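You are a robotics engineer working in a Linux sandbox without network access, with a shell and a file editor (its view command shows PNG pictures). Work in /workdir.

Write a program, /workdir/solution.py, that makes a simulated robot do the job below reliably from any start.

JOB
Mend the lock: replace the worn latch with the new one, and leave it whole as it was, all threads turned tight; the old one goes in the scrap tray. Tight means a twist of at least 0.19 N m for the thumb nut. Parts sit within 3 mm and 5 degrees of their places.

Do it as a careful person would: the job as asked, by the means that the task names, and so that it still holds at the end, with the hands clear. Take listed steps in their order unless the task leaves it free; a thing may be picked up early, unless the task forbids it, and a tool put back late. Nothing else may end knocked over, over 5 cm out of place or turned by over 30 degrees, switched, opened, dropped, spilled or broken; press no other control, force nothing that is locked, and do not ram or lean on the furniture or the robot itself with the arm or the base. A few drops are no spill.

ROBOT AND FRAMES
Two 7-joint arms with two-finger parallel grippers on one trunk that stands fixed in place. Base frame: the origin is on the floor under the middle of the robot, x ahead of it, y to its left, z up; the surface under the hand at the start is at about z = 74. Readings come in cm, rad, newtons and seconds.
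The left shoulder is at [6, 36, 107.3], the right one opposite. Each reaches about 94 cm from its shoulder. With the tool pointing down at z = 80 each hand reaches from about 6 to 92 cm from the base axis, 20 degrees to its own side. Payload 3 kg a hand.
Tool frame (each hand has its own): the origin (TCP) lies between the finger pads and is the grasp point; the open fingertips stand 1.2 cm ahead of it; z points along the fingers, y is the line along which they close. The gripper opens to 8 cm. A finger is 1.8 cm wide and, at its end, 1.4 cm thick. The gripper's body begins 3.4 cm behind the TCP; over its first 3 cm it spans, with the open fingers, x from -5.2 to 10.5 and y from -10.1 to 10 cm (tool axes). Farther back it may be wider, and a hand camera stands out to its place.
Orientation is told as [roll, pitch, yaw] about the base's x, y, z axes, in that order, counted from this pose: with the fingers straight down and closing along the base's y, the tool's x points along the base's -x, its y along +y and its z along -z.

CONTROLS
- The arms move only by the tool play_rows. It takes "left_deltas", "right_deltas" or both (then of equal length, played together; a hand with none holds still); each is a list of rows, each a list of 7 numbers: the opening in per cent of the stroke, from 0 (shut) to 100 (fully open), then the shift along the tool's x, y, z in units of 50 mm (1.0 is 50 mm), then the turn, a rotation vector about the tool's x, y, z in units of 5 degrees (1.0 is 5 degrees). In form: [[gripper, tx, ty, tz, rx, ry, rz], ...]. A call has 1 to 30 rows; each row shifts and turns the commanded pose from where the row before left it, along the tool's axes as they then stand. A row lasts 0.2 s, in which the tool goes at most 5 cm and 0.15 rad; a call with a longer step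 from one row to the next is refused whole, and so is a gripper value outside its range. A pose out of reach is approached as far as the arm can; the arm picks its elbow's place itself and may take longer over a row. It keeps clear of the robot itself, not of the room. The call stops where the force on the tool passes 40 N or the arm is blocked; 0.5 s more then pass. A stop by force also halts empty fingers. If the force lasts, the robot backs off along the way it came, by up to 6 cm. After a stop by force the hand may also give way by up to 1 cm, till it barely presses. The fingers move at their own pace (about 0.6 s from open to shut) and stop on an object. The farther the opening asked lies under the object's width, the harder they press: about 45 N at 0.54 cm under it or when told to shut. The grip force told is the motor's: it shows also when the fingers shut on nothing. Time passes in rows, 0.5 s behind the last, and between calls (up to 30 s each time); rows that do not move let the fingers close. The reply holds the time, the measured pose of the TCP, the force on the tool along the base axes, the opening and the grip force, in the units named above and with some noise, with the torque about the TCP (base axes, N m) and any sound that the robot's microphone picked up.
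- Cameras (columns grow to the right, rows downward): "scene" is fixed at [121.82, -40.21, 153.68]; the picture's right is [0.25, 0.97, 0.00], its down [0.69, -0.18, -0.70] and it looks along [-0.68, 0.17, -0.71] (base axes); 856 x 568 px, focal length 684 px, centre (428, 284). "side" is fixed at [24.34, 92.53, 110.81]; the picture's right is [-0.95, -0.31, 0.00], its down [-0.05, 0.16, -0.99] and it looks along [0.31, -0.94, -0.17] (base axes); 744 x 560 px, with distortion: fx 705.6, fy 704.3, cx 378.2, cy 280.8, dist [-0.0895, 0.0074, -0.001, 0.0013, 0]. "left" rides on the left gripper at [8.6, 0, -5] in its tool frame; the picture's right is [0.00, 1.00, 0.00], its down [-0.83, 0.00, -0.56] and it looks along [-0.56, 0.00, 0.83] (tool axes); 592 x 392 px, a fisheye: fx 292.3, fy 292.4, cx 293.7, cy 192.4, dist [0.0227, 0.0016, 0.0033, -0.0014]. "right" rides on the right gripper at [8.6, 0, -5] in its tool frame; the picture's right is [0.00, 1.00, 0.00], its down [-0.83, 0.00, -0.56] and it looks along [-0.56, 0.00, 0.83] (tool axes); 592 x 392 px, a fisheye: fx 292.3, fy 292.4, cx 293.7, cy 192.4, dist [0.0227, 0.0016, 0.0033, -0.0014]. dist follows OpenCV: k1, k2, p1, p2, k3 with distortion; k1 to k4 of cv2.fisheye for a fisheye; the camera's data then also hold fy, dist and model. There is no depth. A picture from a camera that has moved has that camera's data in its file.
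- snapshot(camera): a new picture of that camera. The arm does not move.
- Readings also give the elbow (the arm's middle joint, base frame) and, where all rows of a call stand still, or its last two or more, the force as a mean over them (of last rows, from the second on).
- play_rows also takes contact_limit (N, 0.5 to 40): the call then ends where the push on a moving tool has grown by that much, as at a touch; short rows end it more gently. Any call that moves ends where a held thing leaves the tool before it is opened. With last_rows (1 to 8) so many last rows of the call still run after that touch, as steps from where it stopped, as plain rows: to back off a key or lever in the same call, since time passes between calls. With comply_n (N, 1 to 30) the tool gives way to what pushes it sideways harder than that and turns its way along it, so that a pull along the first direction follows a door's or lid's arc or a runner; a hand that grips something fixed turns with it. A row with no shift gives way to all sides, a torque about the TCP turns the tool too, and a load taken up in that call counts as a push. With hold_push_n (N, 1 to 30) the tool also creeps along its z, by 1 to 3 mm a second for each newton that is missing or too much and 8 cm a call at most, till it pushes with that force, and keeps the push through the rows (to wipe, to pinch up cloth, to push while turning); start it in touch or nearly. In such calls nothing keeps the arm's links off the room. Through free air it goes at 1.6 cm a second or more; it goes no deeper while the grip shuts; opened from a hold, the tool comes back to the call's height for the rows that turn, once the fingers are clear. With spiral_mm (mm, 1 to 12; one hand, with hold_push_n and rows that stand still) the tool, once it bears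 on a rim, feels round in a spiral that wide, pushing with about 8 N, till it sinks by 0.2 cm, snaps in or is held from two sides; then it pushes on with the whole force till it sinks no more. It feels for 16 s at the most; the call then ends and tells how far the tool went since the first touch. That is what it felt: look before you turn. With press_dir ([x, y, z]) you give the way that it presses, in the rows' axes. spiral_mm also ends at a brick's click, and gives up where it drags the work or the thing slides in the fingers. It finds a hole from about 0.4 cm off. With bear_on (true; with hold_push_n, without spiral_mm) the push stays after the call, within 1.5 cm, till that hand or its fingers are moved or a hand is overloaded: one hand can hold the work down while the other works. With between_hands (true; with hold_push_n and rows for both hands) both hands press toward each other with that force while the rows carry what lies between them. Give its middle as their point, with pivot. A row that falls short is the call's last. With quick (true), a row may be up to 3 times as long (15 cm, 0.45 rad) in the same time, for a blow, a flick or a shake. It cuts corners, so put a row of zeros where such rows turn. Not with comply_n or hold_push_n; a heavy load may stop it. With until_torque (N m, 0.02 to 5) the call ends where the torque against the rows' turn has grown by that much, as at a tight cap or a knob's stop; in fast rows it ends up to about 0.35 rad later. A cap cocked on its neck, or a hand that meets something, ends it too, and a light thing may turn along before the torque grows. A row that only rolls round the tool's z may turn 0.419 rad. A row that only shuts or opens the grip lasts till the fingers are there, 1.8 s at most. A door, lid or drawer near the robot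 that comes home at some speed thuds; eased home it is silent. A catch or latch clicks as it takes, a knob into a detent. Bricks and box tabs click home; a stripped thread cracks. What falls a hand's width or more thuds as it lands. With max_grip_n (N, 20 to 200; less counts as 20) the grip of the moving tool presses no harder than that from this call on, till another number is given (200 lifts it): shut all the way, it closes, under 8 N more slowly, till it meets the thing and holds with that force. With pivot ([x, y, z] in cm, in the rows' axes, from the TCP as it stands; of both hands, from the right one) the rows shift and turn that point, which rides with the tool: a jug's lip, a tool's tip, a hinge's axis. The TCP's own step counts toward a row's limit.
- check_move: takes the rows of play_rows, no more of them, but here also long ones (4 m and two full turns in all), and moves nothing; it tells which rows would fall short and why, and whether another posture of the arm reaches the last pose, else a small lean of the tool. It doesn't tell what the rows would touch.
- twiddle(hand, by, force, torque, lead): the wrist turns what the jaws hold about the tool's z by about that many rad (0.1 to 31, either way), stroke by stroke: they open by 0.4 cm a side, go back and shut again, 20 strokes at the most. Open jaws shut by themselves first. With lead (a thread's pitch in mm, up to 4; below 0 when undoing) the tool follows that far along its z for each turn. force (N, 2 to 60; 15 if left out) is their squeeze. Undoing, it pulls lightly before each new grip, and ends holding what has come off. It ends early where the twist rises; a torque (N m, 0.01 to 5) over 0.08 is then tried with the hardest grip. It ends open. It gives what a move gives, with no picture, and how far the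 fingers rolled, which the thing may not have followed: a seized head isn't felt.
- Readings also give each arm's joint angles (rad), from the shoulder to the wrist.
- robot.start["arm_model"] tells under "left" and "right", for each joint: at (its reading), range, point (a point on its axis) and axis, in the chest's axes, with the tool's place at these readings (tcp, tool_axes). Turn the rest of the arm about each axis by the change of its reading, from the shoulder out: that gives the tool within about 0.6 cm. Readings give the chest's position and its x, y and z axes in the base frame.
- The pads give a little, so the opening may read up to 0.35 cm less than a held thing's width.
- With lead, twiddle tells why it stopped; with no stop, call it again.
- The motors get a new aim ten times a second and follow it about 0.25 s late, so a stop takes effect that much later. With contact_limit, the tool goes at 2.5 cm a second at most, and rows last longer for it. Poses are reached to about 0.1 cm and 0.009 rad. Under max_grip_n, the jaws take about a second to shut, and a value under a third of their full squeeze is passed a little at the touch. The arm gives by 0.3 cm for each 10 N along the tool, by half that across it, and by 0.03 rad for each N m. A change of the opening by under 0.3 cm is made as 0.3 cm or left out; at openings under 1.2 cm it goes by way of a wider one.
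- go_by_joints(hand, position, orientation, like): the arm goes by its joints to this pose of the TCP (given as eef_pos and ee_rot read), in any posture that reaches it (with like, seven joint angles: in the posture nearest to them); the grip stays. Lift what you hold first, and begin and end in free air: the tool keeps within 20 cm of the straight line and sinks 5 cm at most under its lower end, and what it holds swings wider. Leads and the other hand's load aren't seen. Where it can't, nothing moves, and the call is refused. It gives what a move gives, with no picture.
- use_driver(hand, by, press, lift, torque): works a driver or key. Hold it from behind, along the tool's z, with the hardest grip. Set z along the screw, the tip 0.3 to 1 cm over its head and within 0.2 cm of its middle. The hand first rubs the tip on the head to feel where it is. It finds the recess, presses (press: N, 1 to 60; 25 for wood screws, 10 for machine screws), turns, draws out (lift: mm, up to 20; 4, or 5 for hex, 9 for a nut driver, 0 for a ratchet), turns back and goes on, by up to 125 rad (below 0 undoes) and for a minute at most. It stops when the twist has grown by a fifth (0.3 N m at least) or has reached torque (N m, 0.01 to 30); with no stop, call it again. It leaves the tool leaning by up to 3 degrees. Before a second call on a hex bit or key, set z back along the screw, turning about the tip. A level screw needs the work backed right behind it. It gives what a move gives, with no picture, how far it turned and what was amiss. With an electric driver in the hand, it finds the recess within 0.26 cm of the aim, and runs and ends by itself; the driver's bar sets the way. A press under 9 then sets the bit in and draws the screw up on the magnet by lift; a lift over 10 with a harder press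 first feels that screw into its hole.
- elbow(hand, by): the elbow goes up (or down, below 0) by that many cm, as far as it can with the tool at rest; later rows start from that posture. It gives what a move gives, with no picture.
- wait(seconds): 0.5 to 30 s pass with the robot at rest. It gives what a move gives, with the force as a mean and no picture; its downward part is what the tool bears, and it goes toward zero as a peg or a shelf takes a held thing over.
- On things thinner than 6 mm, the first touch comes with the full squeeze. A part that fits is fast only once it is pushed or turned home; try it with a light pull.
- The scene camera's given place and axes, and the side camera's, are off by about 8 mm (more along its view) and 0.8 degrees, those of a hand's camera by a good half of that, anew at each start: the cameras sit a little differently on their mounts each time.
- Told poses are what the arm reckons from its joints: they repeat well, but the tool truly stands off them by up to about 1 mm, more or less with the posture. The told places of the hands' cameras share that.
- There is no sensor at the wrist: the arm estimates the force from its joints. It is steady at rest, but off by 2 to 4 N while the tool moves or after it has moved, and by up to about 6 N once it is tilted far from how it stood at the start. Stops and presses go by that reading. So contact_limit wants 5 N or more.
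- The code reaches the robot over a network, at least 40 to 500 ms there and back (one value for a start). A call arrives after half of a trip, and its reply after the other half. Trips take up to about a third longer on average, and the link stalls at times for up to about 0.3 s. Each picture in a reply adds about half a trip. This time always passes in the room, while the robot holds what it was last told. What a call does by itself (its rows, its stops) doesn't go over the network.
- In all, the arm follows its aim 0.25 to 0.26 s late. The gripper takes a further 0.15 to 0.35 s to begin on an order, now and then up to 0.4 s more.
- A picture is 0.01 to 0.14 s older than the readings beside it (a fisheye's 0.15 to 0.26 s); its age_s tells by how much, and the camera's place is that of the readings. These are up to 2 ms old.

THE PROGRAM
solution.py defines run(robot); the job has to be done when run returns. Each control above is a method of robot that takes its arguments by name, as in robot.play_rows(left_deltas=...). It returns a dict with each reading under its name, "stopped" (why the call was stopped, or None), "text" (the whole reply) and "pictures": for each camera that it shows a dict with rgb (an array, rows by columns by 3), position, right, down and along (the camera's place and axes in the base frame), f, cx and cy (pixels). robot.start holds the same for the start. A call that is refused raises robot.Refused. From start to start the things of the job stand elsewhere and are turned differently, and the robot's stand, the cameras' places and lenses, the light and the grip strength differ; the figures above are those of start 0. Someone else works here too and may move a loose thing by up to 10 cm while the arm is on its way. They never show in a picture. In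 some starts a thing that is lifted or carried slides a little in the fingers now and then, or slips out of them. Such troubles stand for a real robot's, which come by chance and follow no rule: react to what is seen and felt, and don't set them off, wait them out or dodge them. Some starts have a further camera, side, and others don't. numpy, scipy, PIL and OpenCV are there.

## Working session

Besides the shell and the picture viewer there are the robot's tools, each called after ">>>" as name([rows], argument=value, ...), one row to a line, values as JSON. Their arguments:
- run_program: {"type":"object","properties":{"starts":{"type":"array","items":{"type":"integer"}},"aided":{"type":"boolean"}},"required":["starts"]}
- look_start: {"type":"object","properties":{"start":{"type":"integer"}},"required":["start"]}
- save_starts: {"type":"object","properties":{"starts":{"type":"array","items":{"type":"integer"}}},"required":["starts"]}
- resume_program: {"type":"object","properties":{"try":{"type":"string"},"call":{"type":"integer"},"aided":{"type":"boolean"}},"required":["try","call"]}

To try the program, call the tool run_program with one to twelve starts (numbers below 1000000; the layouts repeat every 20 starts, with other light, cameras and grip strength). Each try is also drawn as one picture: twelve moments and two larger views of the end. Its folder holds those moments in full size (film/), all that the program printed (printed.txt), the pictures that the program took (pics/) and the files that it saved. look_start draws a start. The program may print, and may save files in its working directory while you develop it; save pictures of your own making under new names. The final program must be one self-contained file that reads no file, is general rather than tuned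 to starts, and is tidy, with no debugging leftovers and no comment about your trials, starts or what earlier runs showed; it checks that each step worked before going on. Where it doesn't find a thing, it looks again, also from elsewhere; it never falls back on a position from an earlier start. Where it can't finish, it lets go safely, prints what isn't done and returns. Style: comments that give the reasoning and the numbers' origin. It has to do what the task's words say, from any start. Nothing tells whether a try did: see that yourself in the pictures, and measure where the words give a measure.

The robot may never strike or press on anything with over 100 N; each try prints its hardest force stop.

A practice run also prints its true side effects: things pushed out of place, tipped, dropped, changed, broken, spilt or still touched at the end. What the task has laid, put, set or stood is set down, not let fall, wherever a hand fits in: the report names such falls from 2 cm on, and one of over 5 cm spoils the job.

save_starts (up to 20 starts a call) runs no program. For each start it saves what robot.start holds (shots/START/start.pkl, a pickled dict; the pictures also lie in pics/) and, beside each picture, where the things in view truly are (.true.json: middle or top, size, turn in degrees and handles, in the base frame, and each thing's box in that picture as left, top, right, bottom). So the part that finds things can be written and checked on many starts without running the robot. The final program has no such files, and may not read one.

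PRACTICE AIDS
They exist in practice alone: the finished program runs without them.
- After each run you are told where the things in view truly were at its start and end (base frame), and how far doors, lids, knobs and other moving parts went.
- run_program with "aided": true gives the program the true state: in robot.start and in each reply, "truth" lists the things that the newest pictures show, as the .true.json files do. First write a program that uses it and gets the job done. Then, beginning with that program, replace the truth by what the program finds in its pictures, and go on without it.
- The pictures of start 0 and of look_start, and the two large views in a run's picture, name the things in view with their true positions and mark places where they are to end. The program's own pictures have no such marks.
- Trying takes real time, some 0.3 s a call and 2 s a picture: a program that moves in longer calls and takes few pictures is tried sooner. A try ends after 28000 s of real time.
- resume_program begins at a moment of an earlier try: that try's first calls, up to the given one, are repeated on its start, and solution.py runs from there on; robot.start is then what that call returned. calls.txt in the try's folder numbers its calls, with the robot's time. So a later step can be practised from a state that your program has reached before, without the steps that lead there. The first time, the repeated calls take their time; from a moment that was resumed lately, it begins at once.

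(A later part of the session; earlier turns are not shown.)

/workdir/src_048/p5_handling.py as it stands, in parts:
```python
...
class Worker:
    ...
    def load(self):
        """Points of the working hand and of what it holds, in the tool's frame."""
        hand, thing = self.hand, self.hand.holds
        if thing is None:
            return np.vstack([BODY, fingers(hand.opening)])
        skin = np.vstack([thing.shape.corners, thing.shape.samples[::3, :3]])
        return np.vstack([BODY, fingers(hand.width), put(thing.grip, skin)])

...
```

>>> run_program(starts=[3344,18745,52106,90427,123468,250009,314150,404051,555552,618033,707114,999995])

```text
start 3344: the program ran to its end; ended at 933 s after 528 calls; force stops 0; side effects: none; picture: runs/048_start3344/film.png
truly, at the start (base frame, cm): new latch middle [42.8, 9.9, 74.8], turned 157.0 degrees; lock cover middle [59.0, -11.0, 79.0], turned -90.0 degrees; thumb nut middle [58.6, -7.6, 79.2], turned -90.0 degrees; thumb nut middle [55.2, -17.0, 79.2], turned -90.0 degrees; worn latch middle [61.2, -7.8, 77.0], turned -90.0 degrees; lock scrap top [70.0, 12.3, 74.4], turned -65.0 degrees; scrap tray middle [70.0, 12.3, 75.5], turned -65.0 degrees; cover rest middle [62.0, -35.5, 74.6], turned -90.0 degrees; leaflet middle [90.3, -24.2, 87.3], turned -77.0 degrees
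truly, at the end (base frame, cm): new latch middle [61.2, -7.7, 77.0], turned -90.0 degrees; lock cover middle [59.1, -11.0, 79.0], turned -90.0 degrees; thumb nut middle [58.6, -7.6, 79.2], turned 35.0 degrees; thumb nut middle [55.2, -17.0, 79.2], turned 33.0 degrees; worn latch middle [70.1, 12.1, 75.2], turned -65.0 degrees; lock scrap top [70.0, 12.3, 74.4], turned -65.0 degrees; oat flaker middle [56.0, -87.3, 101.8], turned 0.0 degrees; cover rest middle [62.0, -35.5, 74.6], turned -90.0 degrees
The lock is mended.

start 18745: the program ran to its end; ended at 894 s after 530 calls; force stops 0; side effects: none; picture: runs/048_start18745/film.png
truly, at the start (base frame, cm): new latch middle [45.6, -11.2, 74.8], turned -109.0 degrees; lock cover middle [64.0, -16.0, 79.0], turned -90.0 degrees; thumb nut middle [63.6, -12.6, 79.2], turned -90.0 degrees; thumb nut middle [60.2, -22.0, 79.2], turned -90.0 degrees; worn latch middle [66.2, -12.8, 77.0], turned -90.0 degrees; lock scrap top [73.0, 4.0, 74.4], turned -8.0 degrees; cover rest middle [67.0, -40.5, 74.6], turned -90.0 degrees; scrap tray middle [73.0, 4.0, 75.5], turned -8.0 degrees
truly, at the end (base frame, cm): new latch middle [66.2, -12.8, 77.0], turned -90.0 degrees; lock cover middle [64.0, -16.0, 79.0], turned -90.0 degrees; thumb nut middle [63.6, -12.6, 79.2], turned 51.0 degrees; thumb nut middle [60.2, -22.0, 79.2], turned 37.0 degrees; worn latch middle [72.0, 3.3, 75.2], turned 172.0 degrees; lock scrap top [73.0, 4.0, 74.4], turned -8.0 degrees; cover rest middle [67.0, -40.5, 74.6], turned -90.0 degrees; oat flaker middle [61.0, -92.2, 101.8], turned 0.0 degrees
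The lock is mended.

start 52106: the program ran to its end; ended at 1013 s after 538 calls; force stops 0; side effects: none; picture: runs/048_start52106/film.png
truly, at the start (base frame, cm): new latch middle [47.8, -4.6, 74.8], turned -69.0 degrees; lock cover middle [64.0, -11.0, 79.0], turned -90.0 degrees; thumb nut middle [63.6, -7.6, 79.2], turned -90.0 degrees; thumb nut middle [60.2, -17.0, 79.2], turned -90.0 degrees; worn latch middle [66.2, -7.8, 77.0], turned -90.0 degrees; lock scrap top [65.2, 17.0, 74.4], turned 0.0 degrees; cover rest middle [67.0, -35.5, 74.6], turned -90.0 degrees; scrap tray middle [65.2, 17.0, 75.5], turned 0.0 degrees
truly, at the end (base frame, cm): new latch middle [66.2, -7.8, 77.0], turned -90.0 degrees; lock cover middle [64.0, -11.1, 79.0], turned -90.0 degrees; thumb nut middle [63.6, -7.6, 79.2], turned 39.0 degrees; thumb nut middle [60.2, -17.0, 79.2], turned 28.0 degrees; worn latch middle [65.1, 16.9, 75.2], turned 1.0 degrees; lock scrap top [65.2, 17.0, 74.4], turned 0.0 degrees; oat flaker middle [61.0, -87.3, 101.8], turned 0.0 degrees; cover rest middle [67.0, -35.5, 74.6], turned -90.0 degrees
The lock is mended.

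start 90427: the program ran to its end; ended at 879 s after 518 calls; force stops 0; side effects: none; picture: runs/048_start90427/film.png
truly, at the start (base frame, cm): new latch middle [47.1, -1.2, 74.8], turned -21.0 degrees; lock cover middle [64.0, -16.0, 79.0], turned -90.0 degrees; thumb nut middle [63.6, -12.6, 79.2], turned -90.0 degrees; thumb nut middle [60.2, -22.0, 79.2], turned -90.0 degrees; worn latch middle [66.2, -12.8, 77.0], turned -90.0 degrees; lock scrap top [67.1, 9.5, 74.4], turned -107.0 degrees; scrap tray middle [67.1, 9.5, 75.5], turned -107.0 degrees; cover rest middle [67.0, -40.5, 74.6], turned -90.0 degrees
truly, at the end (base frame, cm): new latch middle [66.2, -12.7, 77.0], turned -90.0 degrees; lock cover middle [64.0, -16.1, 79.0], turned -90.0 degrees; thumb nut middle [63.6, -12.6, 79.2], turned 39.0 degrees; thumb nut middle [60.2, -22.0, 79.2], turned 37.0 degrees; worn latch middle [66.9, 8.6, 75.2], turned -92.0 degrees; lock scrap top [67.1, 9.5, 74.4], turned -107.0 degrees; cover rest middle [67.0, -40.5, 74.6], turned -90.0 degrees
The lock is mended.

start 123468: the program ran to its end; ended at 976 s after 567 calls; force stops 0; side effects: none; picture: runs/048_start123468/film.png
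truly, at the start (base frame, cm): new latch middle [48.1, 10.8, 74.8], turned 102.0 degrees; lock cover middle [59.0, -11.0, 79.0], turned -90.0 degrees; thumb nut middle [58.6, -7.6, 79.2], turned -90.0 degrees; thumb nut middle [55.2, -17.0, 79.2], turned -90.0 degrees; worn latch middle [61.2, -7.8, 77.0], turned -90.0 degrees; lock scrap top [61.0, 16.3, 74.4], turned -81.0 degrees; scrap tray middle [61.0, 16.3, 75.5], turned -81.0 degrees; cover rest middle [62.0, -35.5, 74.6], turned -90.0 degrees; leaflet middle [91.0, -25.7, 87.3], turned -87.0 degrees
truly, at the end (base frame, cm): new latch middle [61.2, -7.8, 77.0], turned -90.0 degrees; lock cover middle [59.1, -11.0, 79.0], turned -90.0 degrees; thumb nut middle [58.6, -7.6, 79.2], turned 42.0 degrees; thumb nut middle [55.2, -17.0, 79.2], turned 31.0 degrees; worn latch middle [61.3, 15.4, 75.2], turned -81.0 degrees; lock scrap top [61.0, 16.3, 74.4], turned -81.0 degrees; oat flaker middle [56.0, -87.3, 101.8], turned 0.0 degrees; cover rest middle [62.0, -35.5, 74.6], turned -90.0 degrees
Trouble: the thumb nut slipped out of the fingers.
The lock is mended.

start 250009: the program ran to its end; ended at 1060 s after 585 calls; force stops 0; side effects: none; picture: runs/048_start250009/film.png
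truly, at the start (base frame, cm): new latch middle [52.4, -0.3, 74.8], turned 76.0 degrees; lock cover middle [64.0, -16.0, 79.0], turned -90.0 degrees; thumb nut middle [63.6, -12.6, 79.2], turned -90.0 degrees; thumb nut middle [60.2, -22.0, 79.2], turned -90.0 degrees; worn latch middle [66.2, -12.8, 77.0], turned -90.0 degrees; lock scrap top [67.5, 10.8, 74.4], turned 98.0 degrees; scrap tray middle [67.5, 10.8, 75.5], turned 98.0 degrees; cover rest middle [67.0, -40.5, 74.6], turned -90.0 degrees
truly, at the end (base frame, cm): new latch middle [66.2, -12.7, 77.0], turned -90.0 degrees; lock cover middle [64.0, -16.0, 79.0], turned -90.0 degrees; thumb nut middle [63.6, -12.6, 79.2], turned 68.0 degrees; thumb nut middle [60.2, -22.0, 79.2], turned 39.0 degrees; worn latch middle [66.9, 9.9, 75.2], turned -82.0 degrees; lock scrap top [67.5, 10.8, 74.4], turned 98.0 degrees; cover rest middle [67.0, -40.5, 74.6], turned -90.0 degrees
Trouble: the thumb nut gave the fingers no hold.
The lock is mended.

start 314150: the program ran to its end; ended at 975 s after 530 calls; force stops 1, the hardest at 40 N; side effects: none; picture: runs/048_start314150/film.png
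truly, at the start (base frame, cm): new latch middle [52.1, 22.7, 74.8], turned 23.0 degrees; lock cover middle [59.0, -6.0, 79.0], turned -90.0 degrees; thumb nut middle [58.6, -2.6, 79.2], turned -90.0 degrees; thumb nut middle [55.2, -12.0, 79.2], turned -90.0 degrees; worn latch middle [61.2, -2.8, 77.0], turned -90.0 degrees; lock scrap top [72.7, 19.4, 74.4], turned -113.0 degrees; scrap tray middle [72.7, 19.4, 75.5], turned -113.0 degrees; cover rest middle [62.0, -30.5, 74.6], turned -90.0 degrees; leaflet middle [87.2, -13.7, 87.3], turned -97.0 degrees
truly, at the end (base frame, cm): new latch middle [61.2, -2.7, 77.0], turned -90.0 degrees; lock cover middle [59.0, -6.0, 79.0], turned -90.0 degrees; thumb nut middle [58.6, -2.6, 79.2], turned 27.0 degrees; thumb nut middle [55.2, -12.0, 79.2], turned 38.0 degrees; worn latch middle [72.7, 19.6, 75.2], turned -99.0 degrees; lock scrap top [72.7, 19.4, 74.4], turned -113.0 degrees; oat flaker middle [56.0, -82.2, 101.8], turned 0.0 degrees; cover rest middle [62.0, -30.5, 74.6], turned -90.0 degrees; oat flaker crank middle [66.2, -85.0, 99.1], turned to 0.0 degrees (shut 0.0, open 360.0)
truly, parts that move: oat flaker crank turns from 0 (shut) to 360 (open) degrees: 0 at the start, 0 to 0 on the way, 0 at the end
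The lock is mended.

start 404051: the program ran to its end; ended at 1437 s after 777 calls; force stops 0; side effects: none; picture: runs/048_start404051/film.png
truly, at the start (base frame, cm): new latch middle [54.7, 17.0, 74.8], turned 31.0 degrees; lock cover middle [64.0, -6.0, 79.0], turned -90.0 degrees; thumb nut middle [63.6, -2.6, 79.2], turned -90.0 degrees; thumb nut middle [60.2, -12.0, 79.2], turned -90.0 degrees; worn latch middle [66.2, -2.8, 77.0], turned -90.0 degrees; lock scrap top [77.8, 15.3, 74.4], turned -101.0 degrees; cover rest middle [67.0, -30.5, 74.6], turned -90.0 degrees; scrap tray middle [77.8, 15.3, 75.5], turned -101.0 degrees; leaflet middle [93.8, -20.1, 87.3], turned -93.0 degrees
truly, at the end (base frame, cm): new latch middle [66.2, -2.7, 77.0], turned -90.0 degrees; lock cover middle [64.1, -6.1, 79.0], turned -90.0 degrees; thumb nut middle [63.6, -2.6, 79.2], turned 36.0 degrees; thumb nut middle [60.2, -12.0, 79.2], turned -174.0 degrees; worn latch middle [77.7, 15.4, 75.2], turned -101.0 degrees; lock scrap top [77.8, 15.3, 74.4], turned -101.0 degrees; oat flaker middle [61.0, -82.3, 101.8], turned 0.0 degrees
Trouble: the thumb nut slipped out of the fingers.
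Trouble: the thumb nut slipped out of the fingers.
Trouble: the right hand did not get where it was sent.
Trouble: the thumb nut slipped out of the fingers.
Trouble: the thumb nut slipped out of the fingers.
Trouble: the thumb nut slipped out of the fingers.
Trouble: the right hand did not get where it was sent.
The lock is mended.

start 555552: the program ran to its end; ended at 1157 s after 552 calls; force stops 0; side effects: none; picture: runs/048_start555552/film.png
truly, at the start (base frame, cm): new latch middle [59.2, 13.3, 74.8], turned 56.0 degrees; lock cover middle [59.0, -16.0, 79.0], turned -90.0 degrees; thumb nut middle [58.6, -12.6, 79.2], turned -90.0 degrees; thumb nut middle [55.2, -22.0, 79.2], turned -90.0 degrees; worn latch middle [61.2, -12.8, 77.0], turned -90.0 degrees; lock scrap top [74.2, 8.9, 74.4], turned -124.0 degrees; cover rest middle [62.0, -40.5, 74.6], turned -90.0 degrees; scrap tray middle [74.2, 8.9, 75.5], turned -124.0 degrees
truly, at the end (base frame, cm): new latch middle [61.2, -12.8, 77.0], turned -90.0 degrees; lock cover middle [59.0, -16.0, 79.0], turned -90.0 degrees; thumb nut middle [58.6, -12.6, 79.2], turned 67.0 degrees; thumb nut middle [55.2, -22.0, 79.2], turned 53.0 degrees; worn latch middle [74.0, 8.8, 75.2], turned -109.0 degrees; lock scrap top [74.2, 8.9, 74.4], turned -124.0 degrees; cover rest middle [62.0, -40.5, 74.6], turned -90.0 degrees; oat flaker middle [56.0, -92.2, 101.8], turned 0.0 degrees
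The lock is mended.

start 618033: the program ran to its end; ended at 920 s after 510 calls; force stops 0; side effects: none; picture: runs/048_start618033/film.png
truly, at the start (base frame, cm): new latch middle [39.7, -4.2, 74.8], turned -129.0 degrees; lock cover middle [59.0, -11.0, 79.0], turned -90.0 degrees; thumb nut middle [58.6, -7.6, 79.2], turned -90.0 degrees; thumb nut middle [55.2, -17.0, 79.2], turned -90.0 degrees; worn latch middle [61.2, -7.8, 77.0], turned -90.0 degrees; lock scrap top [58.5, 18.0, 74.4], turned 109.0 degrees; scrap tray middle [58.5, 18.0, 75.5], turned 109.0 degrees; cover rest middle [62.0, -35.5, 74.6], turned -90.0 degrees
truly, at the end (base frame, cm): new latch middle [61.2, -7.7, 77.0], turned -90.0 degrees; lock cover middle [59.1, -11.0, 79.0], turned -90.0 degrees; thumb nut middle [58.6, -7.6, 79.2], turned 58.0 degrees; thumb nut middle [55.2, -17.0, 79.2], turned 30.0 degrees; worn latch middle [58.5, 17.9, 75.2], turned -85.0 degrees; lock scrap top [58.5, 18.0, 74.4], turned 109.0 degrees; oat flaker middle [56.0, -87.2, 101.8], turned 0.0 degrees; cover rest middle [62.0, -35.5, 74.6], turned -90.0 degrees
The lock is mended.

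start 707114: the program ran to its end; ended at 1385 s after 724 calls; force stops 0; side effects: none; picture: runs/048_start707114/film.png
truly, at the start (base frame, cm): new latch middle [46.4, 5.9, 74.8], turned -18.0 degrees; lock cover middle [69.0, -11.0, 79.0], turned -90.0 degrees; thumb nut middle [68.6, -7.6, 79.2], turned -90.0 degrees; thumb nut middle [65.2, -17.0, 79.2], turned -90.0 degrees; worn latch middle [71.2, -7.8, 77.0], turned -90.0 degrees; lock scrap top [75.5, 23.5, 74.4], turned 121.0 degrees; cover rest middle [72.0, -35.5, 74.6], turned -90.0 degrees; scrap tray middle [75.5, 23.5, 75.5], turned 121.0 degrees; leaflet middle [90.8, -26.0, 87.3], turned -87.0 degrees
truly, at the end (base frame, cm): new latch middle [71.2, -7.8, 77.0], turned -90.0 degrees; lock cover middle [69.0, -11.0, 79.0], turned -90.0 degrees; thumb nut middle [68.6, -7.6, 79.2], turned 109.0 degrees; thumb nut middle [65.2, -17.0, 79.2], turned 32.0 degrees; worn latch middle [76.2, 24.1, 75.2], turned -87.0 degrees; lock scrap top [75.5, 23.5, 74.4], turned 121.0 degrees; oat flaker middle [66.0, -87.3, 101.8], turned 0.0 degrees
The lock is mended.

start 999995: the program ran to its end; ended at 1191 s after 588 calls; force stops 0; side effects: none; picture: runs/048_start999995/film.png
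truly, at the start (base frame, cm): new latch middle [57.7, 10.8, 74.8], turned -91.0 degrees; lock cover middle [59.0, -16.0, 79.0], turned -90.0 degrees; thumb nut middle [58.6, -12.6, 79.2], turned -90.0 degrees; thumb nut middle [55.2, -22.0, 79.2], turned -90.0 degrees; worn latch middle [61.2, -12.8, 77.0], turned -90.0 degrees; lock scrap top [74.8, 2.7, 74.4], turned -88.0 degrees; scrap tray middle [74.8, 2.7, 75.5], turned -88.0 degrees; cover rest middle [62.0, -40.5, 74.6], turned -90.0 degrees; leaflet middle [106.1, 22.5, 87.3], turned 90.0 degrees
truly, at the end (base frame, cm): new latch middle [61.2, -12.8, 77.0], turned -90.0 degrees; lock cover middle [59.1, -16.0, 79.0], turned -90.0 degrees; thumb nut middle [58.6, -12.6, 79.2], turned 80.0 degrees; thumb nut middle [55.2, -22.0, 79.2], turned 37.0 degrees; worn latch middle [73.9, 3.5, 75.2], turned 62.0 degrees; lock scrap top [74.8, 2.7, 74.4], turned -88.0 degrees; cover rest middle [62.0, -40.5, 74.6], turned -90.0 degrees; oat flaker middle [56.0, -92.2, 101.8], turned 0.0 degrees
Trouble: the worn latch slipped out of the fingers.
Trouble: the thumb nut is no longer where it was.
The lock is mended.
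```

View /workdir/runs/048_start404051/film.png

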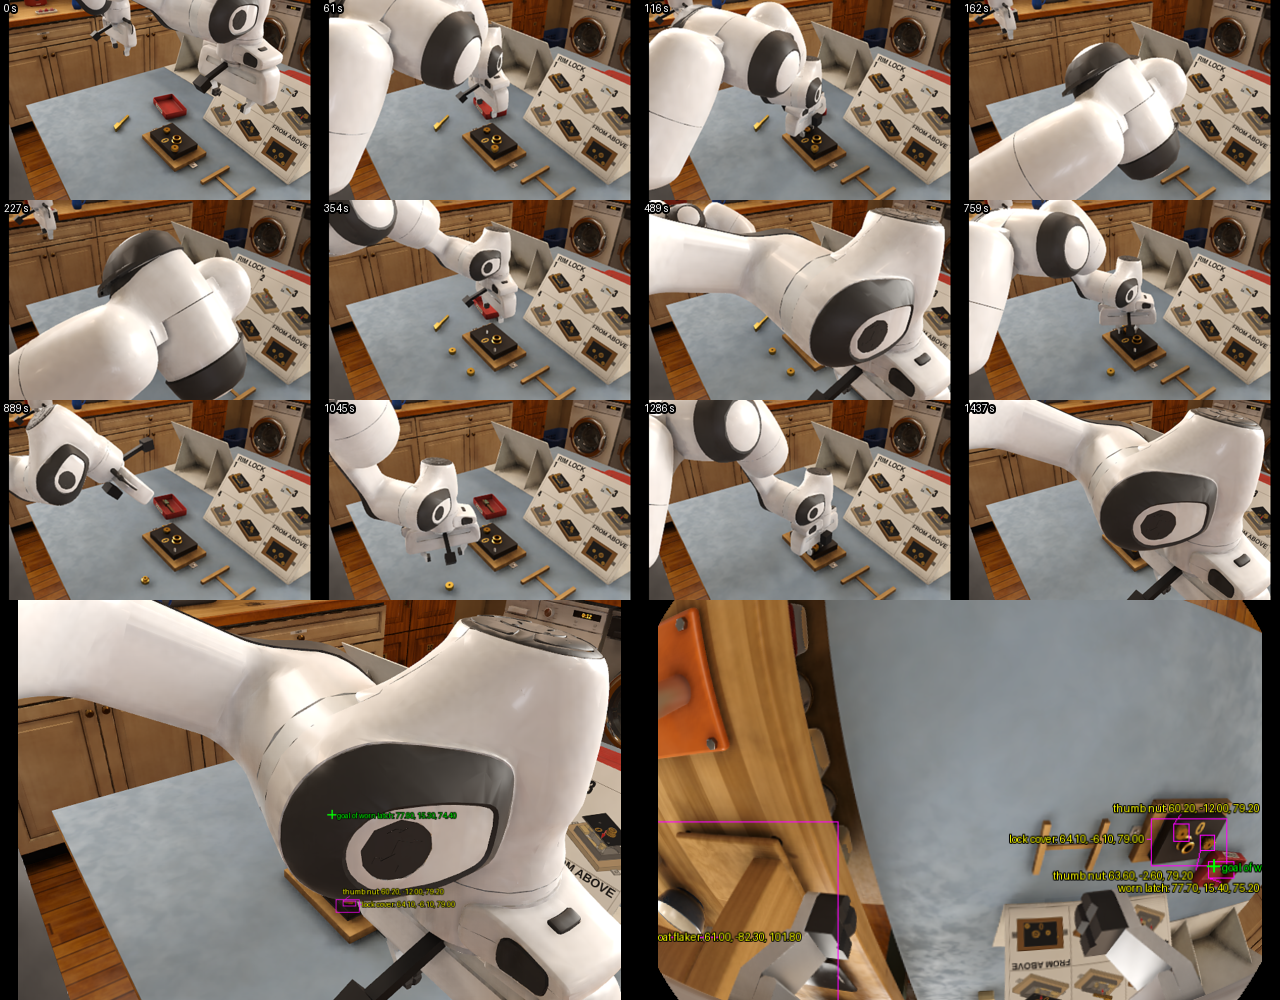

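```bash
cd /workdir && python3 - <<'E'
import json,glob,numpy as np,re
out=[]
for f in sorted(glob.glob('runs/048_start404051/pics/*.json')):
    d=json.load(open(f));n=int(f.split('/')[-1][:3])
    if n>120: out.append('%s %s %.2f'%(f.split('/')[-1][:5], np.round(d['position']).astype(int).tolist(), d['along'][2]))
print('; '.join(out))
E
grep -v -E "^[0-9]+ [0-9.]+ s (play_rows|snapshot)$" runs/048_start404051/calls.txt; ls runs/048_start404051/film
```

```text
126_r [41, -2, 91] -0.83; 128_r [48, -10, 91] -0.83; 131_r [51, -10, 95] -0.83; 133_r [56, -20, 95] -0.83; 135_r [58, -4, 92] -0.83; 219_r [42, -17, 83] -0.82; 227_r [41, -12, 91] -0.83; 229_r [47, -21, 91] -0.83; 232_r [55, -5, 95] -0.83; 234_r [61, -14, 95] -0.83; 236_r [59, -26, 90] -0.83; 238_r [61, -37, 91] -0.83; 241_r [55, -8, 92] -0.82; 252_r [58, -33, 86] -0.83; 262_r [59, -26, 92] -0.83; 264_r [61, -37, 92] -0.83; 266_r [60, 10, 91] -0.83; 269_r [67, 1, 92] -0.83; 271_r [57, -2, 93] -0.83; 273_r [63, -11, 93] -0.83; 276_l [55, -9, 94] -0.83; 279_l [54, -5, 94] -0.83; 281_l [73, -1, 94] -0.83; 283_l [74, -6, 94] -0.83; 285_l [49, 5, 109] -0.83; 289_l [66, 4, 90] -0.83; 299_l [79, 23, 85] -0.83; 310_l [69, 12, 91] -0.83; 312_l [73, 23, 92] -0.83; 314_l [69, 12, 91] -0.83; 316_l [73, 23, 91] -0.83; 320_r [46, 16, 91] -0.83; 322_r [54, 9, 91] -0.83; 325_r [63, 22, 87] -0.83; 337_r [66, -13, 86] -0.83; 347_r [57, -2, 93] -0.83; 349_r [63, -11, 93] -0.83; 352_r [59, -26, 92] -0.83; 354_r [61, -37, 92] -0.83; 357_r [58, -33, 89] -0.83; 367_r [55, -8, 88] -0.83; 376_r [55, -5, 95] -0.83; 378_r [61, -14, 95] -0.83; 380_r [41, -2, 91] -0.83; 382_r [48, -10, 91] -0.83; 385_r [43, -6, 87] -0.83; 394_r [70, 3, 88] -0.83; 482_r [41, -12, 91] -0.83; 484_r [46, -21, 91] -0.82; 487_r [43, -17, 87] -0.83; 501_r [41, -12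, 94] -0.83; 503_r [47, -21, 94] -0.83; 505_r [38, -14, 91] -0.83; 507_r [43, -24, 91] -0.83; 510_r [49, -16, 92] -0.98; 523_r [38, -14, 94] -0.82; 525_r [43, -24, 94] -0.83; 527_r [38, -14, 91] -0.83; 529_r [43, -23, 91] -0.83; 532_r [50, -15, 92] -0.99; 544_r [38, -14, 91] -0.82; 546_r [43, -23, 91] -0.83; 549_r [49, -13, 92] -0.98; 562_r [37, -14, 79] -0.53; 571_r [39, -15, 91] -0.83; 574_r [44, -24, 91] -0.83; 577_r [55, -18, 88] -0.83; 590_r [38, -13, 88] -0.98; 598_r [32, -13, 91] -0.83; 600_r [38, -22, 91] -0.83; 603_r [50, -12, 87] -0.82; 614_r [32, -13, 93] -0.82; 616_r [39, -22, 93] -0.83; 620_r [33, -14, 87] -0.83; 634_r [38, -13, 95] -0.83; 636_r [44, -22, 95] -0.83; 638_r [33, -12, 91] -0.83; 640_r [40, -20, 91] -0.83; 643_r [45, -12, 92] -0.99; 652_r [31, -7, 79] -0.53; 661_r [33, -8, 91] -0.83; 664_r [40, -16, 92] -0.83; 667_r [49, -4, 87] -0.83; 682_r [32, -11, 94] -0.83; 684_r [39, -19, 94] -0.83; 686_r [25, -3, 91] -0.83; 688_r [34, -10, 91] -0.82; 691_r [37, 0, 92] -0.99; 703_r [46, -5, 79] -0.54; 718_r [38, 3, 91] -0.83; 720_r [46, -4, 91] -0.83; 723_r [39, 8, 88] -0.83; 734_r [68, -8, 88] -0.82
184 326.5 s elbow
486 886.2 s elbow
489 898.3 s go_by_joints
507 932.3 s elbow
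517 953.7 s elbow
520 958.0 s elbow
534 984.4 s elbow
604 1121.9 s elbow
607 1126.1 s elbow
620 1151.5 s elbow
657 1227.4 s go_by_joints
00_0s.png
01_61s.png
02_116s.png
03_162s.png
04_227s.png
05_354s.png
06_489s.png
07_759s.png
08_889s.png
09_1045s.png
10_1286s.png
11_1437s.png
```

```bash
cd /workdir && python3 - <<'E'
from PIL import Image
ns=[505,510,532,549,577,603,620,643,667,691,723,734]
ims=[Image.open(f'/workdir/runs/048_start404051/pics/{n:03d}_right.png').convert('RGB').crop((96,60,496,392)) for n in ns]
W,H=ims[0].size
m=Image.new('RGB',(W*4,H*3))
for i,im in enumerate(ims): m.paste(im,((i%4)*W,(i//4)*H))
m.save('/workdir/v/a.png')
E
```

```text
(no output)
```

View /workdir/v/a.png

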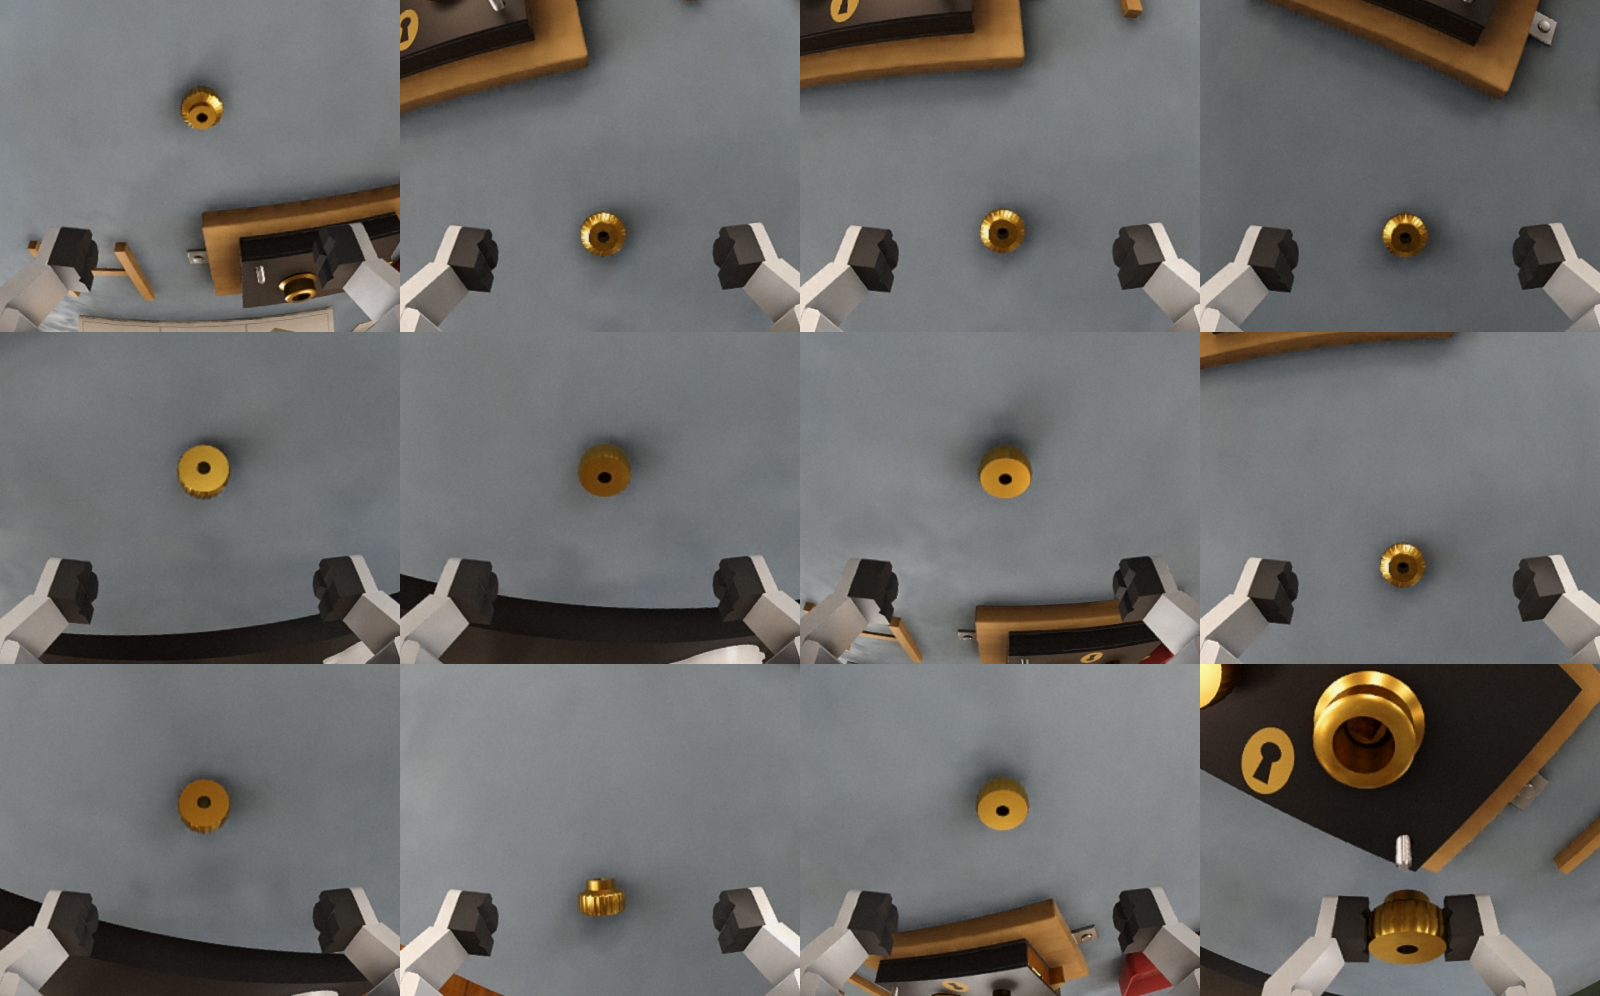

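>>> run_program(starts=[2716,31417,66678,81239,140000,271821,333342,480803,591204,642410,765434,888891])

```text
start 2716: the program ran to its end; ended at 939 s after 545 calls; force stops 0; side effects: none; picture: runs/049_start2716/film.png
truly, at the start (base frame, cm): new latch middle [51.1, 7.1, 74.8], turned 158.0 degrees; lock cover middle [59.0, -11.0, 79.0], turned -90.0 degrees; thumb nut middle [58.6, -7.6, 79.2], turned -90.0 degrees; thumb nut middle [55.2, -17.0, 79.2], turned -90.0 degrees; worn latch middle [61.2, -7.8, 77.0], turned -90.0 degrees; lock scrap top [75.9, 11.9, 74.4], turned -92.0 degrees; cover rest middle [62.0, -35.5, 74.6], turned -90.0 degrees; scrap tray middle [75.9, 11.9, 75.5], turned -92.0 degrees; leaflet middle [89.5, -24.1, 87.3], turned -104.0 degrees
truly, at the end (base frame, cm): new latch middle [61.2, -7.8, 77.0], turned -90.0 degrees; lock cover middle [59.0, -11.1, 79.0], turned -90.0 degrees; thumb nut middle [58.6, -7.6, 79.2], turned 42.0 degrees; thumb nut middle [55.2, -17.0, 79.2], turned 34.0 degrees; worn latch middle [76.0, 11.7, 75.2], turned -92.0 degrees; lock scrap top [75.9, 11.9, 74.4], turned -92.0 degrees; oat flaker middle [56.0, -87.3, 101.8], turned 0.0 degrees; cover rest middle [62.0, -35.5, 74.6], turned -90.0 degrees
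The lock is mended.

start 31417: the program ran to its end; ended at 924 s after 542 calls; force stops 0; side effects: none; picture: runs/049_start31417/film.png
truly, at the start (base frame, cm): new latch middle [55.3, 10.0, 74.8], turned -107.0 degrees; lock cover middle [59.0, -11.0, 79.0], turned -90.0 degrees; thumb nut middle [58.6, -7.6, 79.2], turned -90.0 degrees; thumb nut middle [55.2, -17.0, 79.2], turned -90.0 degrees; worn latch middle [61.2, -7.8, 77.0], turned -90.0 degrees; lock scrap top [73.5, 15.7, 74.4], turned -68.0 degrees; cover rest middle [62.0, -35.5, 74.6], turned -90.0 degrees; scrap tray middle [73.5, 15.7, 75.5], turned -68.0 degrees; leaflet middle [88.5, -22.8, 87.3], turned -75.0 degrees
truly, at the end (base frame, cm): new latch middle [61.2, -7.7, 77.0], turned -90.0 degrees; lock cover middle [59.1, -11.0, 79.0], turned -90.0 degrees; thumb nut middle [58.6, -7.6, 79.2], turned -27.0 degrees; thumb nut middle [55.2, -17.0, 79.2], turned 36.0 degrees; worn latch middle [74.1, 15.9, 75.2], turned -97.0 degrees; lock scrap top [73.5, 15.7, 74.4], turned -68.0 degrees; oat flaker middle [56.0, -87.3, 101.8], turned 0.0 degrees; cover rest middle [62.0, -35.5, 74.6], turned -90.0 degrees
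The lock is mended.

start 66678: the program ran to its end; ended at 1139 s after 578 calls; force stops 1, the hardest at 40 N; side effects: none; picture: runs/049_start66678/film.png
truly, at the start (base frame, cm): new latch middle [36.2, 1.8, 74.8], turned 162.0 degrees; lock cover middle [59.0, -11.0, 79.0], turned -90.0 degrees; thumb nut middle [58.6, -7.6, 79.2], turned -90.0 degrees; thumb nut middle [55.2, -17.0, 79.2], turned -90.0 degrees; worn latch middle [61.2, -7.8, 77.0], turned -90.0 degrees; lock scrap top [61.4, 25.1, 74.4], turned 155.0 degrees; cover rest middle [62.0, -35.5, 74.6], turned -90.0 degrees; scrap tray middle [61.4, 25.1, 75.5], turned 155.0 degrees; leaflet middle [86.8, -27.5, 87.3], turned -97.0 degrees
truly, at the end (base frame, cm): new latch middle [61.2, -7.8, 77.0], turned -89.0 degrees; lock cover middle [59.1, -11.0, 79.0], turned -90.0 degrees; thumb nut middle [58.6, -7.6, 79.2], turned 139.0 degrees; thumb nut middle [55.2, -17.0, 79.2], turned 29.0 degrees; worn latch middle [61.2, 25.2, 75.2], turned -10.0 degrees; lock scrap top [61.4, 25.1, 74.4], turned 155.0 degrees; oat flaker middle [56.0, -87.2, 101.8], turned 0.0 degrees; cover rest middle [62.0, -35.5, 74.6], turned -90.0 degrees
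Trouble: the new latch is no longer where it was.
Trouble: the thumb nut slipped out of the fingers.
The lock is mended.

start 81239: the program ran to its end; ended at 1022 s after 567 calls; force stops 0; side effects: none; picture: runs/049_start81239/film.png
truly, at the start (base frame, cm): new latch middle [37.8, 6.9, 74.8], turned 173.0 degrees; lock cover middle [59.0, -11.0, 79.0], turned -90.0 degrees; thumb nut middle [58.6, -7.6, 79.2], turned -90.0 degrees; thumb nut middle [55.2, -17.0, 79.2], turned -90.0 degrees; worn latch middle [61.2, -7.8, 77.0], turned -90.0 degrees; lock scrap top [70.9, 16.2, 74.4], turned -57.0 degrees; scrap tray middle [70.9, 16.2, 75.5], turned -57.0 degrees; cover rest middle [62.0, -35.5, 74.6], turned -90.0 degrees; leaflet middle [84.3, -22.4, 87.3], turned -79.0 degrees
truly, at the end (base frame, cm): new latch middle [61.2, -7.8, 77.0], turned -90.0 degrees; lock cover middle [59.1, -11.0, 79.0], turned -90.0 degrees; thumb nut middle [58.6, -7.6, 79.2], turned -26.0 degrees; thumb nut middle [55.2, -17.0, 79.2], turned 34.0 degrees; worn latch middle [70.9, 17.7, 75.2], turned -57.0 degrees; lock scrap top [70.9, 16.2, 74.4], turned -57.0 degrees; oat flaker middle [56.0, -87.3, 101.8], turned 0.0 degrees; cover rest middle [62.0, -35.5, 74.6], turned -90.0 degrees
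Trouble: the new latch slipped out of the fingers.
The lock is mended.

start 140000: the program ran to its end; ended at 925 s after 523 calls; force stops 0; side effects: none; picture: runs/049_start140000/film.png
truly, at the start (base frame, cm): new latch middle [52.2, -5.3, 74.8], turned 44.0 degrees; lock cover middle [64.0, -21.0, 79.0], turned -90.0 degrees; thumb nut middle [63.6, -17.6, 79.2], turned -90.0 degrees; thumb nut middle [60.2, -27.0, 79.2], turned -90.0 degrees; worn latch middle [66.2, -17.8, 77.0], turned -90.0 degrees; lock scrap top [86.0, -8.7, 74.4], turned -100.0 degrees; cover rest middle [67.0, -45.5, 74.6], turned -90.0 degrees; scrap tray middle [86.0, -8.7, 75.5], turned -100.0 degrees
truly, at the end (base frame, cm): new latch middle [66.2, -17.7, 77.0], turned -91.0 degrees; lock cover middle [64.0, -21.0, 79.0], turned -90.0 degrees; thumb nut middle [63.6, -17.6, 79.2], turned 47.0 degrees; thumb nut middle [60.2, -27.0, 79.2], turned -41.0 degrees; worn latch middle [86.1, -9.8, 75.2], turned 105.0 degrees; lock scrap top [85.7, -8.8, 74.4], turned -100.0 degrees; cover rest middle [67.0, -45.5, 74.6], turned -90.0 degrees
truly, parts that move: red mailer tuck flap turns from 90 (shut) to 0 (open) degrees: -0 at the start, -0 to -0 on the way, -0 at the end
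The lock is mended.

start 271821: the program ran to its end; ended at 929 s after 525 calls; force stops 0; side effects: none; picture: runs/049_start271821/film.png
truly, at the start (base frame, cm): new latch middle [45.8, 6.9, 74.8], turned 163.0 degrees; lock cover middle [59.0, -11.0, 79.0], turned -90.0 degrees; thumb nut middle [58.6, -7.6, 79.2], turned -90.0 degrees; thumb nut middle [55.2, -17.0, 79.2], turned -90.0 degrees; worn latch middle [61.2, -7.8, 77.0], turned -90.0 degrees; lock scrap top [70.8, 11.3, 74.4], turned -102.0 degrees; scrap tray middle [70.8, 11.3, 75.5], turned -102.0 degrees; cover rest middle [62.0, -35.5, 74.6], turned -90.0 degrees
truly, at the end (base frame, cm): new latch middle [61.2, -7.7, 77.0], turned -90.0 degrees; lock cover middle [59.0, -11.0, 79.0], turned -90.0 degrees; thumb nut middle [58.6, -7.6, 79.2], turned 42.0 degrees; thumb nut middle [55.2, -17.0, 79.2], turned 37.0 degrees; worn latch middle [71.0, 11.1, 75.2], turned -102.0 degrees; lock scrap top [70.8, 11.3, 74.4], turned -102.0 degrees; oat flaker middle [56.0, -87.3, 101.8], turned 0.0 degrees; cover rest middle [62.0, -35.5, 74.6], turned -90.0 degrees
The lock is mended.

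start 333342: the program ran to its end; ended at 1123 s after 556 calls; force stops 0; side effects: none; picture: runs/049_start333342/film.png
truly, at the start (base frame, cm): new latch middle [45.7, 7.1, 74.8], turned -6.0 degrees; lock cover middle [59.0, -11.0, 79.0], turned -90.0 degrees; thumb nut middle [58.6, -7.6, 79.2], turned -90.0 degrees; thumb nut middle [55.2, -17.0, 79.2], turned -90.0 degrees; worn latch middle [61.2, -7.8, 77.0], turned -90.0 degrees; lock scrap top [72.6, 15.9, 74.4], turned -78.0 degrees; cover rest middle [62.0, -35.5, 74.6], turned -90.0 degrees; scrap tray middle [72.6, 15.9, 75.5], turned -78.0 degrees; leaflet middle [89.6, -19.8, 87.3], turned -107.0 degrees
truly, at the end (base frame, cm): new latch middle [61.2, -7.7, 77.0], turned -90.0 degrees; lock cover middle [59.1, -11.0, 79.0], turned -90.0 degrees; thumb nut middle [58.6, -7.6, 79.2], turned 42.0 degrees; thumb nut middle [55.2, -17.0, 79.2], turned 28.0 degrees; worn latch middle [72.7, 15.8, 75.2], turned -77.0 degrees; lock scrap top [72.6, 15.9, 74.4], turned -78.0 degrees; oat flaker middle [56.0, -87.2, 101.8], turned 0.0 degrees; cover rest middle [62.0, -35.5, 74.6], turned -90.0 degrees
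The lock is mended.

start 480803: the program ran to its end; ended at 1255 s after 655 calls; force stops 0; side effects: none; picture: runs/049_start480803/film.png
truly, at the start (base frame, cm): new latch middle [56.9, 18.5, 74.8], turned 91.0 degrees; lock cover middle [64.0, -6.0, 79.0], turned -90.0 degrees; thumb nut middle [63.6, -2.6, 79.2], turned -90.0 degrees; thumb nut middle [60.2, -12.0, 79.2], turned -90.0 degrees; worn latch middle [66.2, -2.8, 77.0], turned -90.0 degrees; lock scrap top [86.4, 13.3, 74.4], turned -88.0 degrees; cover rest middle [67.0, -30.5, 74.6], turned -90.0 degrees; leaflet middle [93.5, -25.7, 87.3], turned -84.0 degrees; scrap tray middle [86.4, 13.3, 75.5], turned -88.0 degrees
truly, at the end (base frame, cm): new latch middle [66.2, -2.7, 77.0], turned -90.0 degrees; lock cover middle [64.0, -6.0, 79.0], turned -90.0 degrees; thumb nut middle [63.6, -2.6, 79.2], turned 55.0 degrees; thumb nut middle [60.2, -12.0, 79.2], turned 157.0 degrees; worn latch middle [86.0, 14.0, 75.2], turned 92.0 degrees; lock scrap top [86.2, 13.3, 74.4], turned -88.0 degrees; oat flaker middle [61.0, -82.3, 101.8], turned 0.0 degrees
truly, parts that move: red mailer tuck flap turns from 90 (shut) to 0 (open) degrees: -0 at the start, -0 to -0 on the way, -0 at the end
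Trouble: the new latch slipped out of the fingers.
Trouble: the thumb nut slipped out of the fingers.
Trouble: the thumb nut slipped out of the fingers.
The lock is mended.

start 591204: the program ran to its end; ended at 962 s after 555 calls; force stops 0; side effects: none; picture: runs/049_start591204/film.png
truly, at the start (base frame, cm): new latch middle [42.8, 9.9, 74.8], turned 157.0 degrees; lock cover middle [59.0, -11.0, 79.0], turned -90.0 degrees; thumb nut middle [58.6, -7.6, 79.2], turned -90.0 degrees; thumb nut middle [55.2, -17.0, 79.2], turned -90.0 degrees; worn latch middle [61.2, -7.8, 77.0], turned -90.0 degrees; lock scrap top [70.0, 12.3, 74.4], turned -65.0 degrees; scrap tray middle [70.0, 12.3, 75.5], turned -65.0 degrees; cover rest middle [62.0, -35.5, 74.6], turned -90.0 degrees
truly, at the end (base frame, cm): new latch middle [61.2, -7.8, 77.0], turned -90.0 degrees; lock cover middle [59.0, -11.0, 79.0], turned -90.0 degrees; thumb nut middle [58.6, -7.6, 79.2], turned 42.0 degrees; thumb nut middle [55.2, -17.0, 79.2], turned 84.0 degrees; worn latch middle [70.6, 12.8, 75.2], turned -93.0 degrees; lock scrap top [70.0, 12.3, 74.4], turned -65.0 degrees; oat flaker middle [56.0, -87.2, 101.8], turned 0.0 degrees; cover rest middle [62.0, -35.5, 74.6], turned -90.0 degrees
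Trouble: the thumb nut slipped out of the fingers.
The lock is mended.

start 642410: the program ran to its end; ended at 1068 s after 581 calls; force stops 0; side effects: none; picture: runs/049_start642410/film.png
truly, at the start (base frame, cm): new latch middle [52.1, 22.7, 74.8], turned 23.0 degrees; lock cover middle [59.0, -6.0, 79.0], turned -90.0 degrees; thumb nut middle [58.6, -2.6, 79.2], turned -90.0 degrees; thumb nut middle [55.2, -12.0, 79.2], turned -90.0 degrees; worn latch middle [61.2, -2.8, 77.0], turned -90.0 degrees; lock scrap top [72.7, 19.4, 74.4], turned -113.0 degrees; cover rest middle [62.0, -30.5, 74.6], turned -90.0 degrees; scrap tray middle [72.7, 19.4, 75.5], turned -113.0 degrees; leaflet middle [87.2, -13.7, 87.3], turned -97.0 degrees
truly, at the end (base frame, cm): new latch middle [61.2, -2.6, 77.0], turned -90.0 degrees; lock cover middle [59.0, -6.0, 79.0], turned -90.0 degrees; thumb nut middle [58.6, -2.6, 79.2], turned 41.0 degrees; thumb nut middle [55.2, -12.0, 79.2], turned 35.0 degrees; worn latch middle [73.3, 19.2, 75.2], turned -141.0 degrees; lock scrap top [72.7, 19.4, 74.4], turned -113.0 degrees; oat flaker middle [56.0, -82.2, 101.8], turned 0.0 degrees; cover rest middle [62.0, -30.5, 74.6], turned -90.0 degrees; oat flaker crank middle [66.2, -85.0, 99.1], turned to 0.0 degrees (shut 0.0, open 360.0)
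truly, parts that move: oat flaker crank turns from 0 (shut) to 360 (open) degrees: 0 at the start, 0 to 0 on the way, 0 at the end
Trouble: the new latch is no longer where it was.
The lock is mended.

start 765434: the program ran to its end; ended at 969 s after 578 calls; force stops 0; side effects: none; picture: runs/049_start765434/film.png
truly, at the start (base frame, cm): new latch middle [46.4, 5.9, 74.8], turned -18.0 degrees; lock cover middle [69.0, -11.0, 79.0], turned -90.0 degrees; thumb nut middle [68.6, -7.6, 79.2], turned -90.0 degrees; thumb nut middle [65.2, -17.0, 79.2], turned -90.0 degrees; worn latch middle [71.2, -7.8, 77.0], turned -90.0 degrees; lock scrap top [75.5, 23.5, 74.4], turned 121.0 degrees; scrap tray middle [75.5, 23.5, 75.5], turned 121.0 degrees; cover rest middle [72.0, -35.5, 74.6], turned -90.0 degrees; leaflet middle [90.8, -26.0, 87.3], turned -87.0 degrees
truly, at the end (base frame, cm): new latch middle [71.2, -7.8, 77.0], turned -90.0 degrees; lock cover middle [69.1, -11.0, 79.0], turned -90.0 degrees; thumb nut middle [68.6, -7.6, 79.2], turned 164.0 degrees; thumb nut middle [65.2, -17.0, 79.2], turned 43.0 degrees; worn latch middle [75.6, 23.7, 75.2], turned -58.0 degrees; lock scrap top [75.5, 23.5, 74.4], turned 121.0 degrees; oat flaker middle [66.0, -87.3, 101.8], turned 0.0 degrees
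The lock is mended.

start 888891: the program ran to its end; ended at 1031 s after 539 calls; force stops 0; side effects: none; picture: runs/049_start888891/film.png
truly, at the start (base frame, cm): new latch middle [54.7, 17.0, 74.8], turned 31.0 degrees; lock cover middle [64.0, -6.0, 79.0], turned -90.0 degrees; thumb nut middle [63.6, -2.6, 79.2], turned -90.0 degrees; thumb nut middle [60.2, -12.0, 79.2], turned -90.0 degrees; worn latch middle [66.2, -2.8, 77.0], turned -90.0 degrees; lock scrap top [77.8, 15.3, 74.4], turned -101.0 degrees; cover rest middle [67.0, -30.5, 74.6], turned -90.0 degrees; scrap tray middle [77.8, 15.3, 75.5], turned -101.0 degrees
truly, at the end (base frame, cm): new latch middle [66.2, -2.7, 77.0], turned -90.0 degrees; lock cover middle [64.1, -6.0, 79.0], turned -90.0 degrees; thumb nut middle [63.6, -2.6, 79.2], turned 40.0 degrees; thumb nut middle [60.2, -12.0, 79.2], turned 39.0 degrees; worn latch middle [77.8, 15.8, 75.2], turned -86.0 degrees; lock scrap top [77.8, 15.3, 74.4], turned -101.0 degrees; oat flaker middle [61.0, -82.3, 101.8], turned 0.0 degrees
The lock is mended.
```

```bash
cd /workdir && md5sum solution.py final_d.py && wc -l solution.py && python3 -c "import solution; print(callable(solution.run))" && grep -nE "open\(|np\.load|imread|pickle|truth" solution.py | head
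```

```text
6df8735dd3512049987133bc7898776a  solution.py
6df8735dd3512049987133bc7898776a  final_d.py
1797 solution.py
True
```

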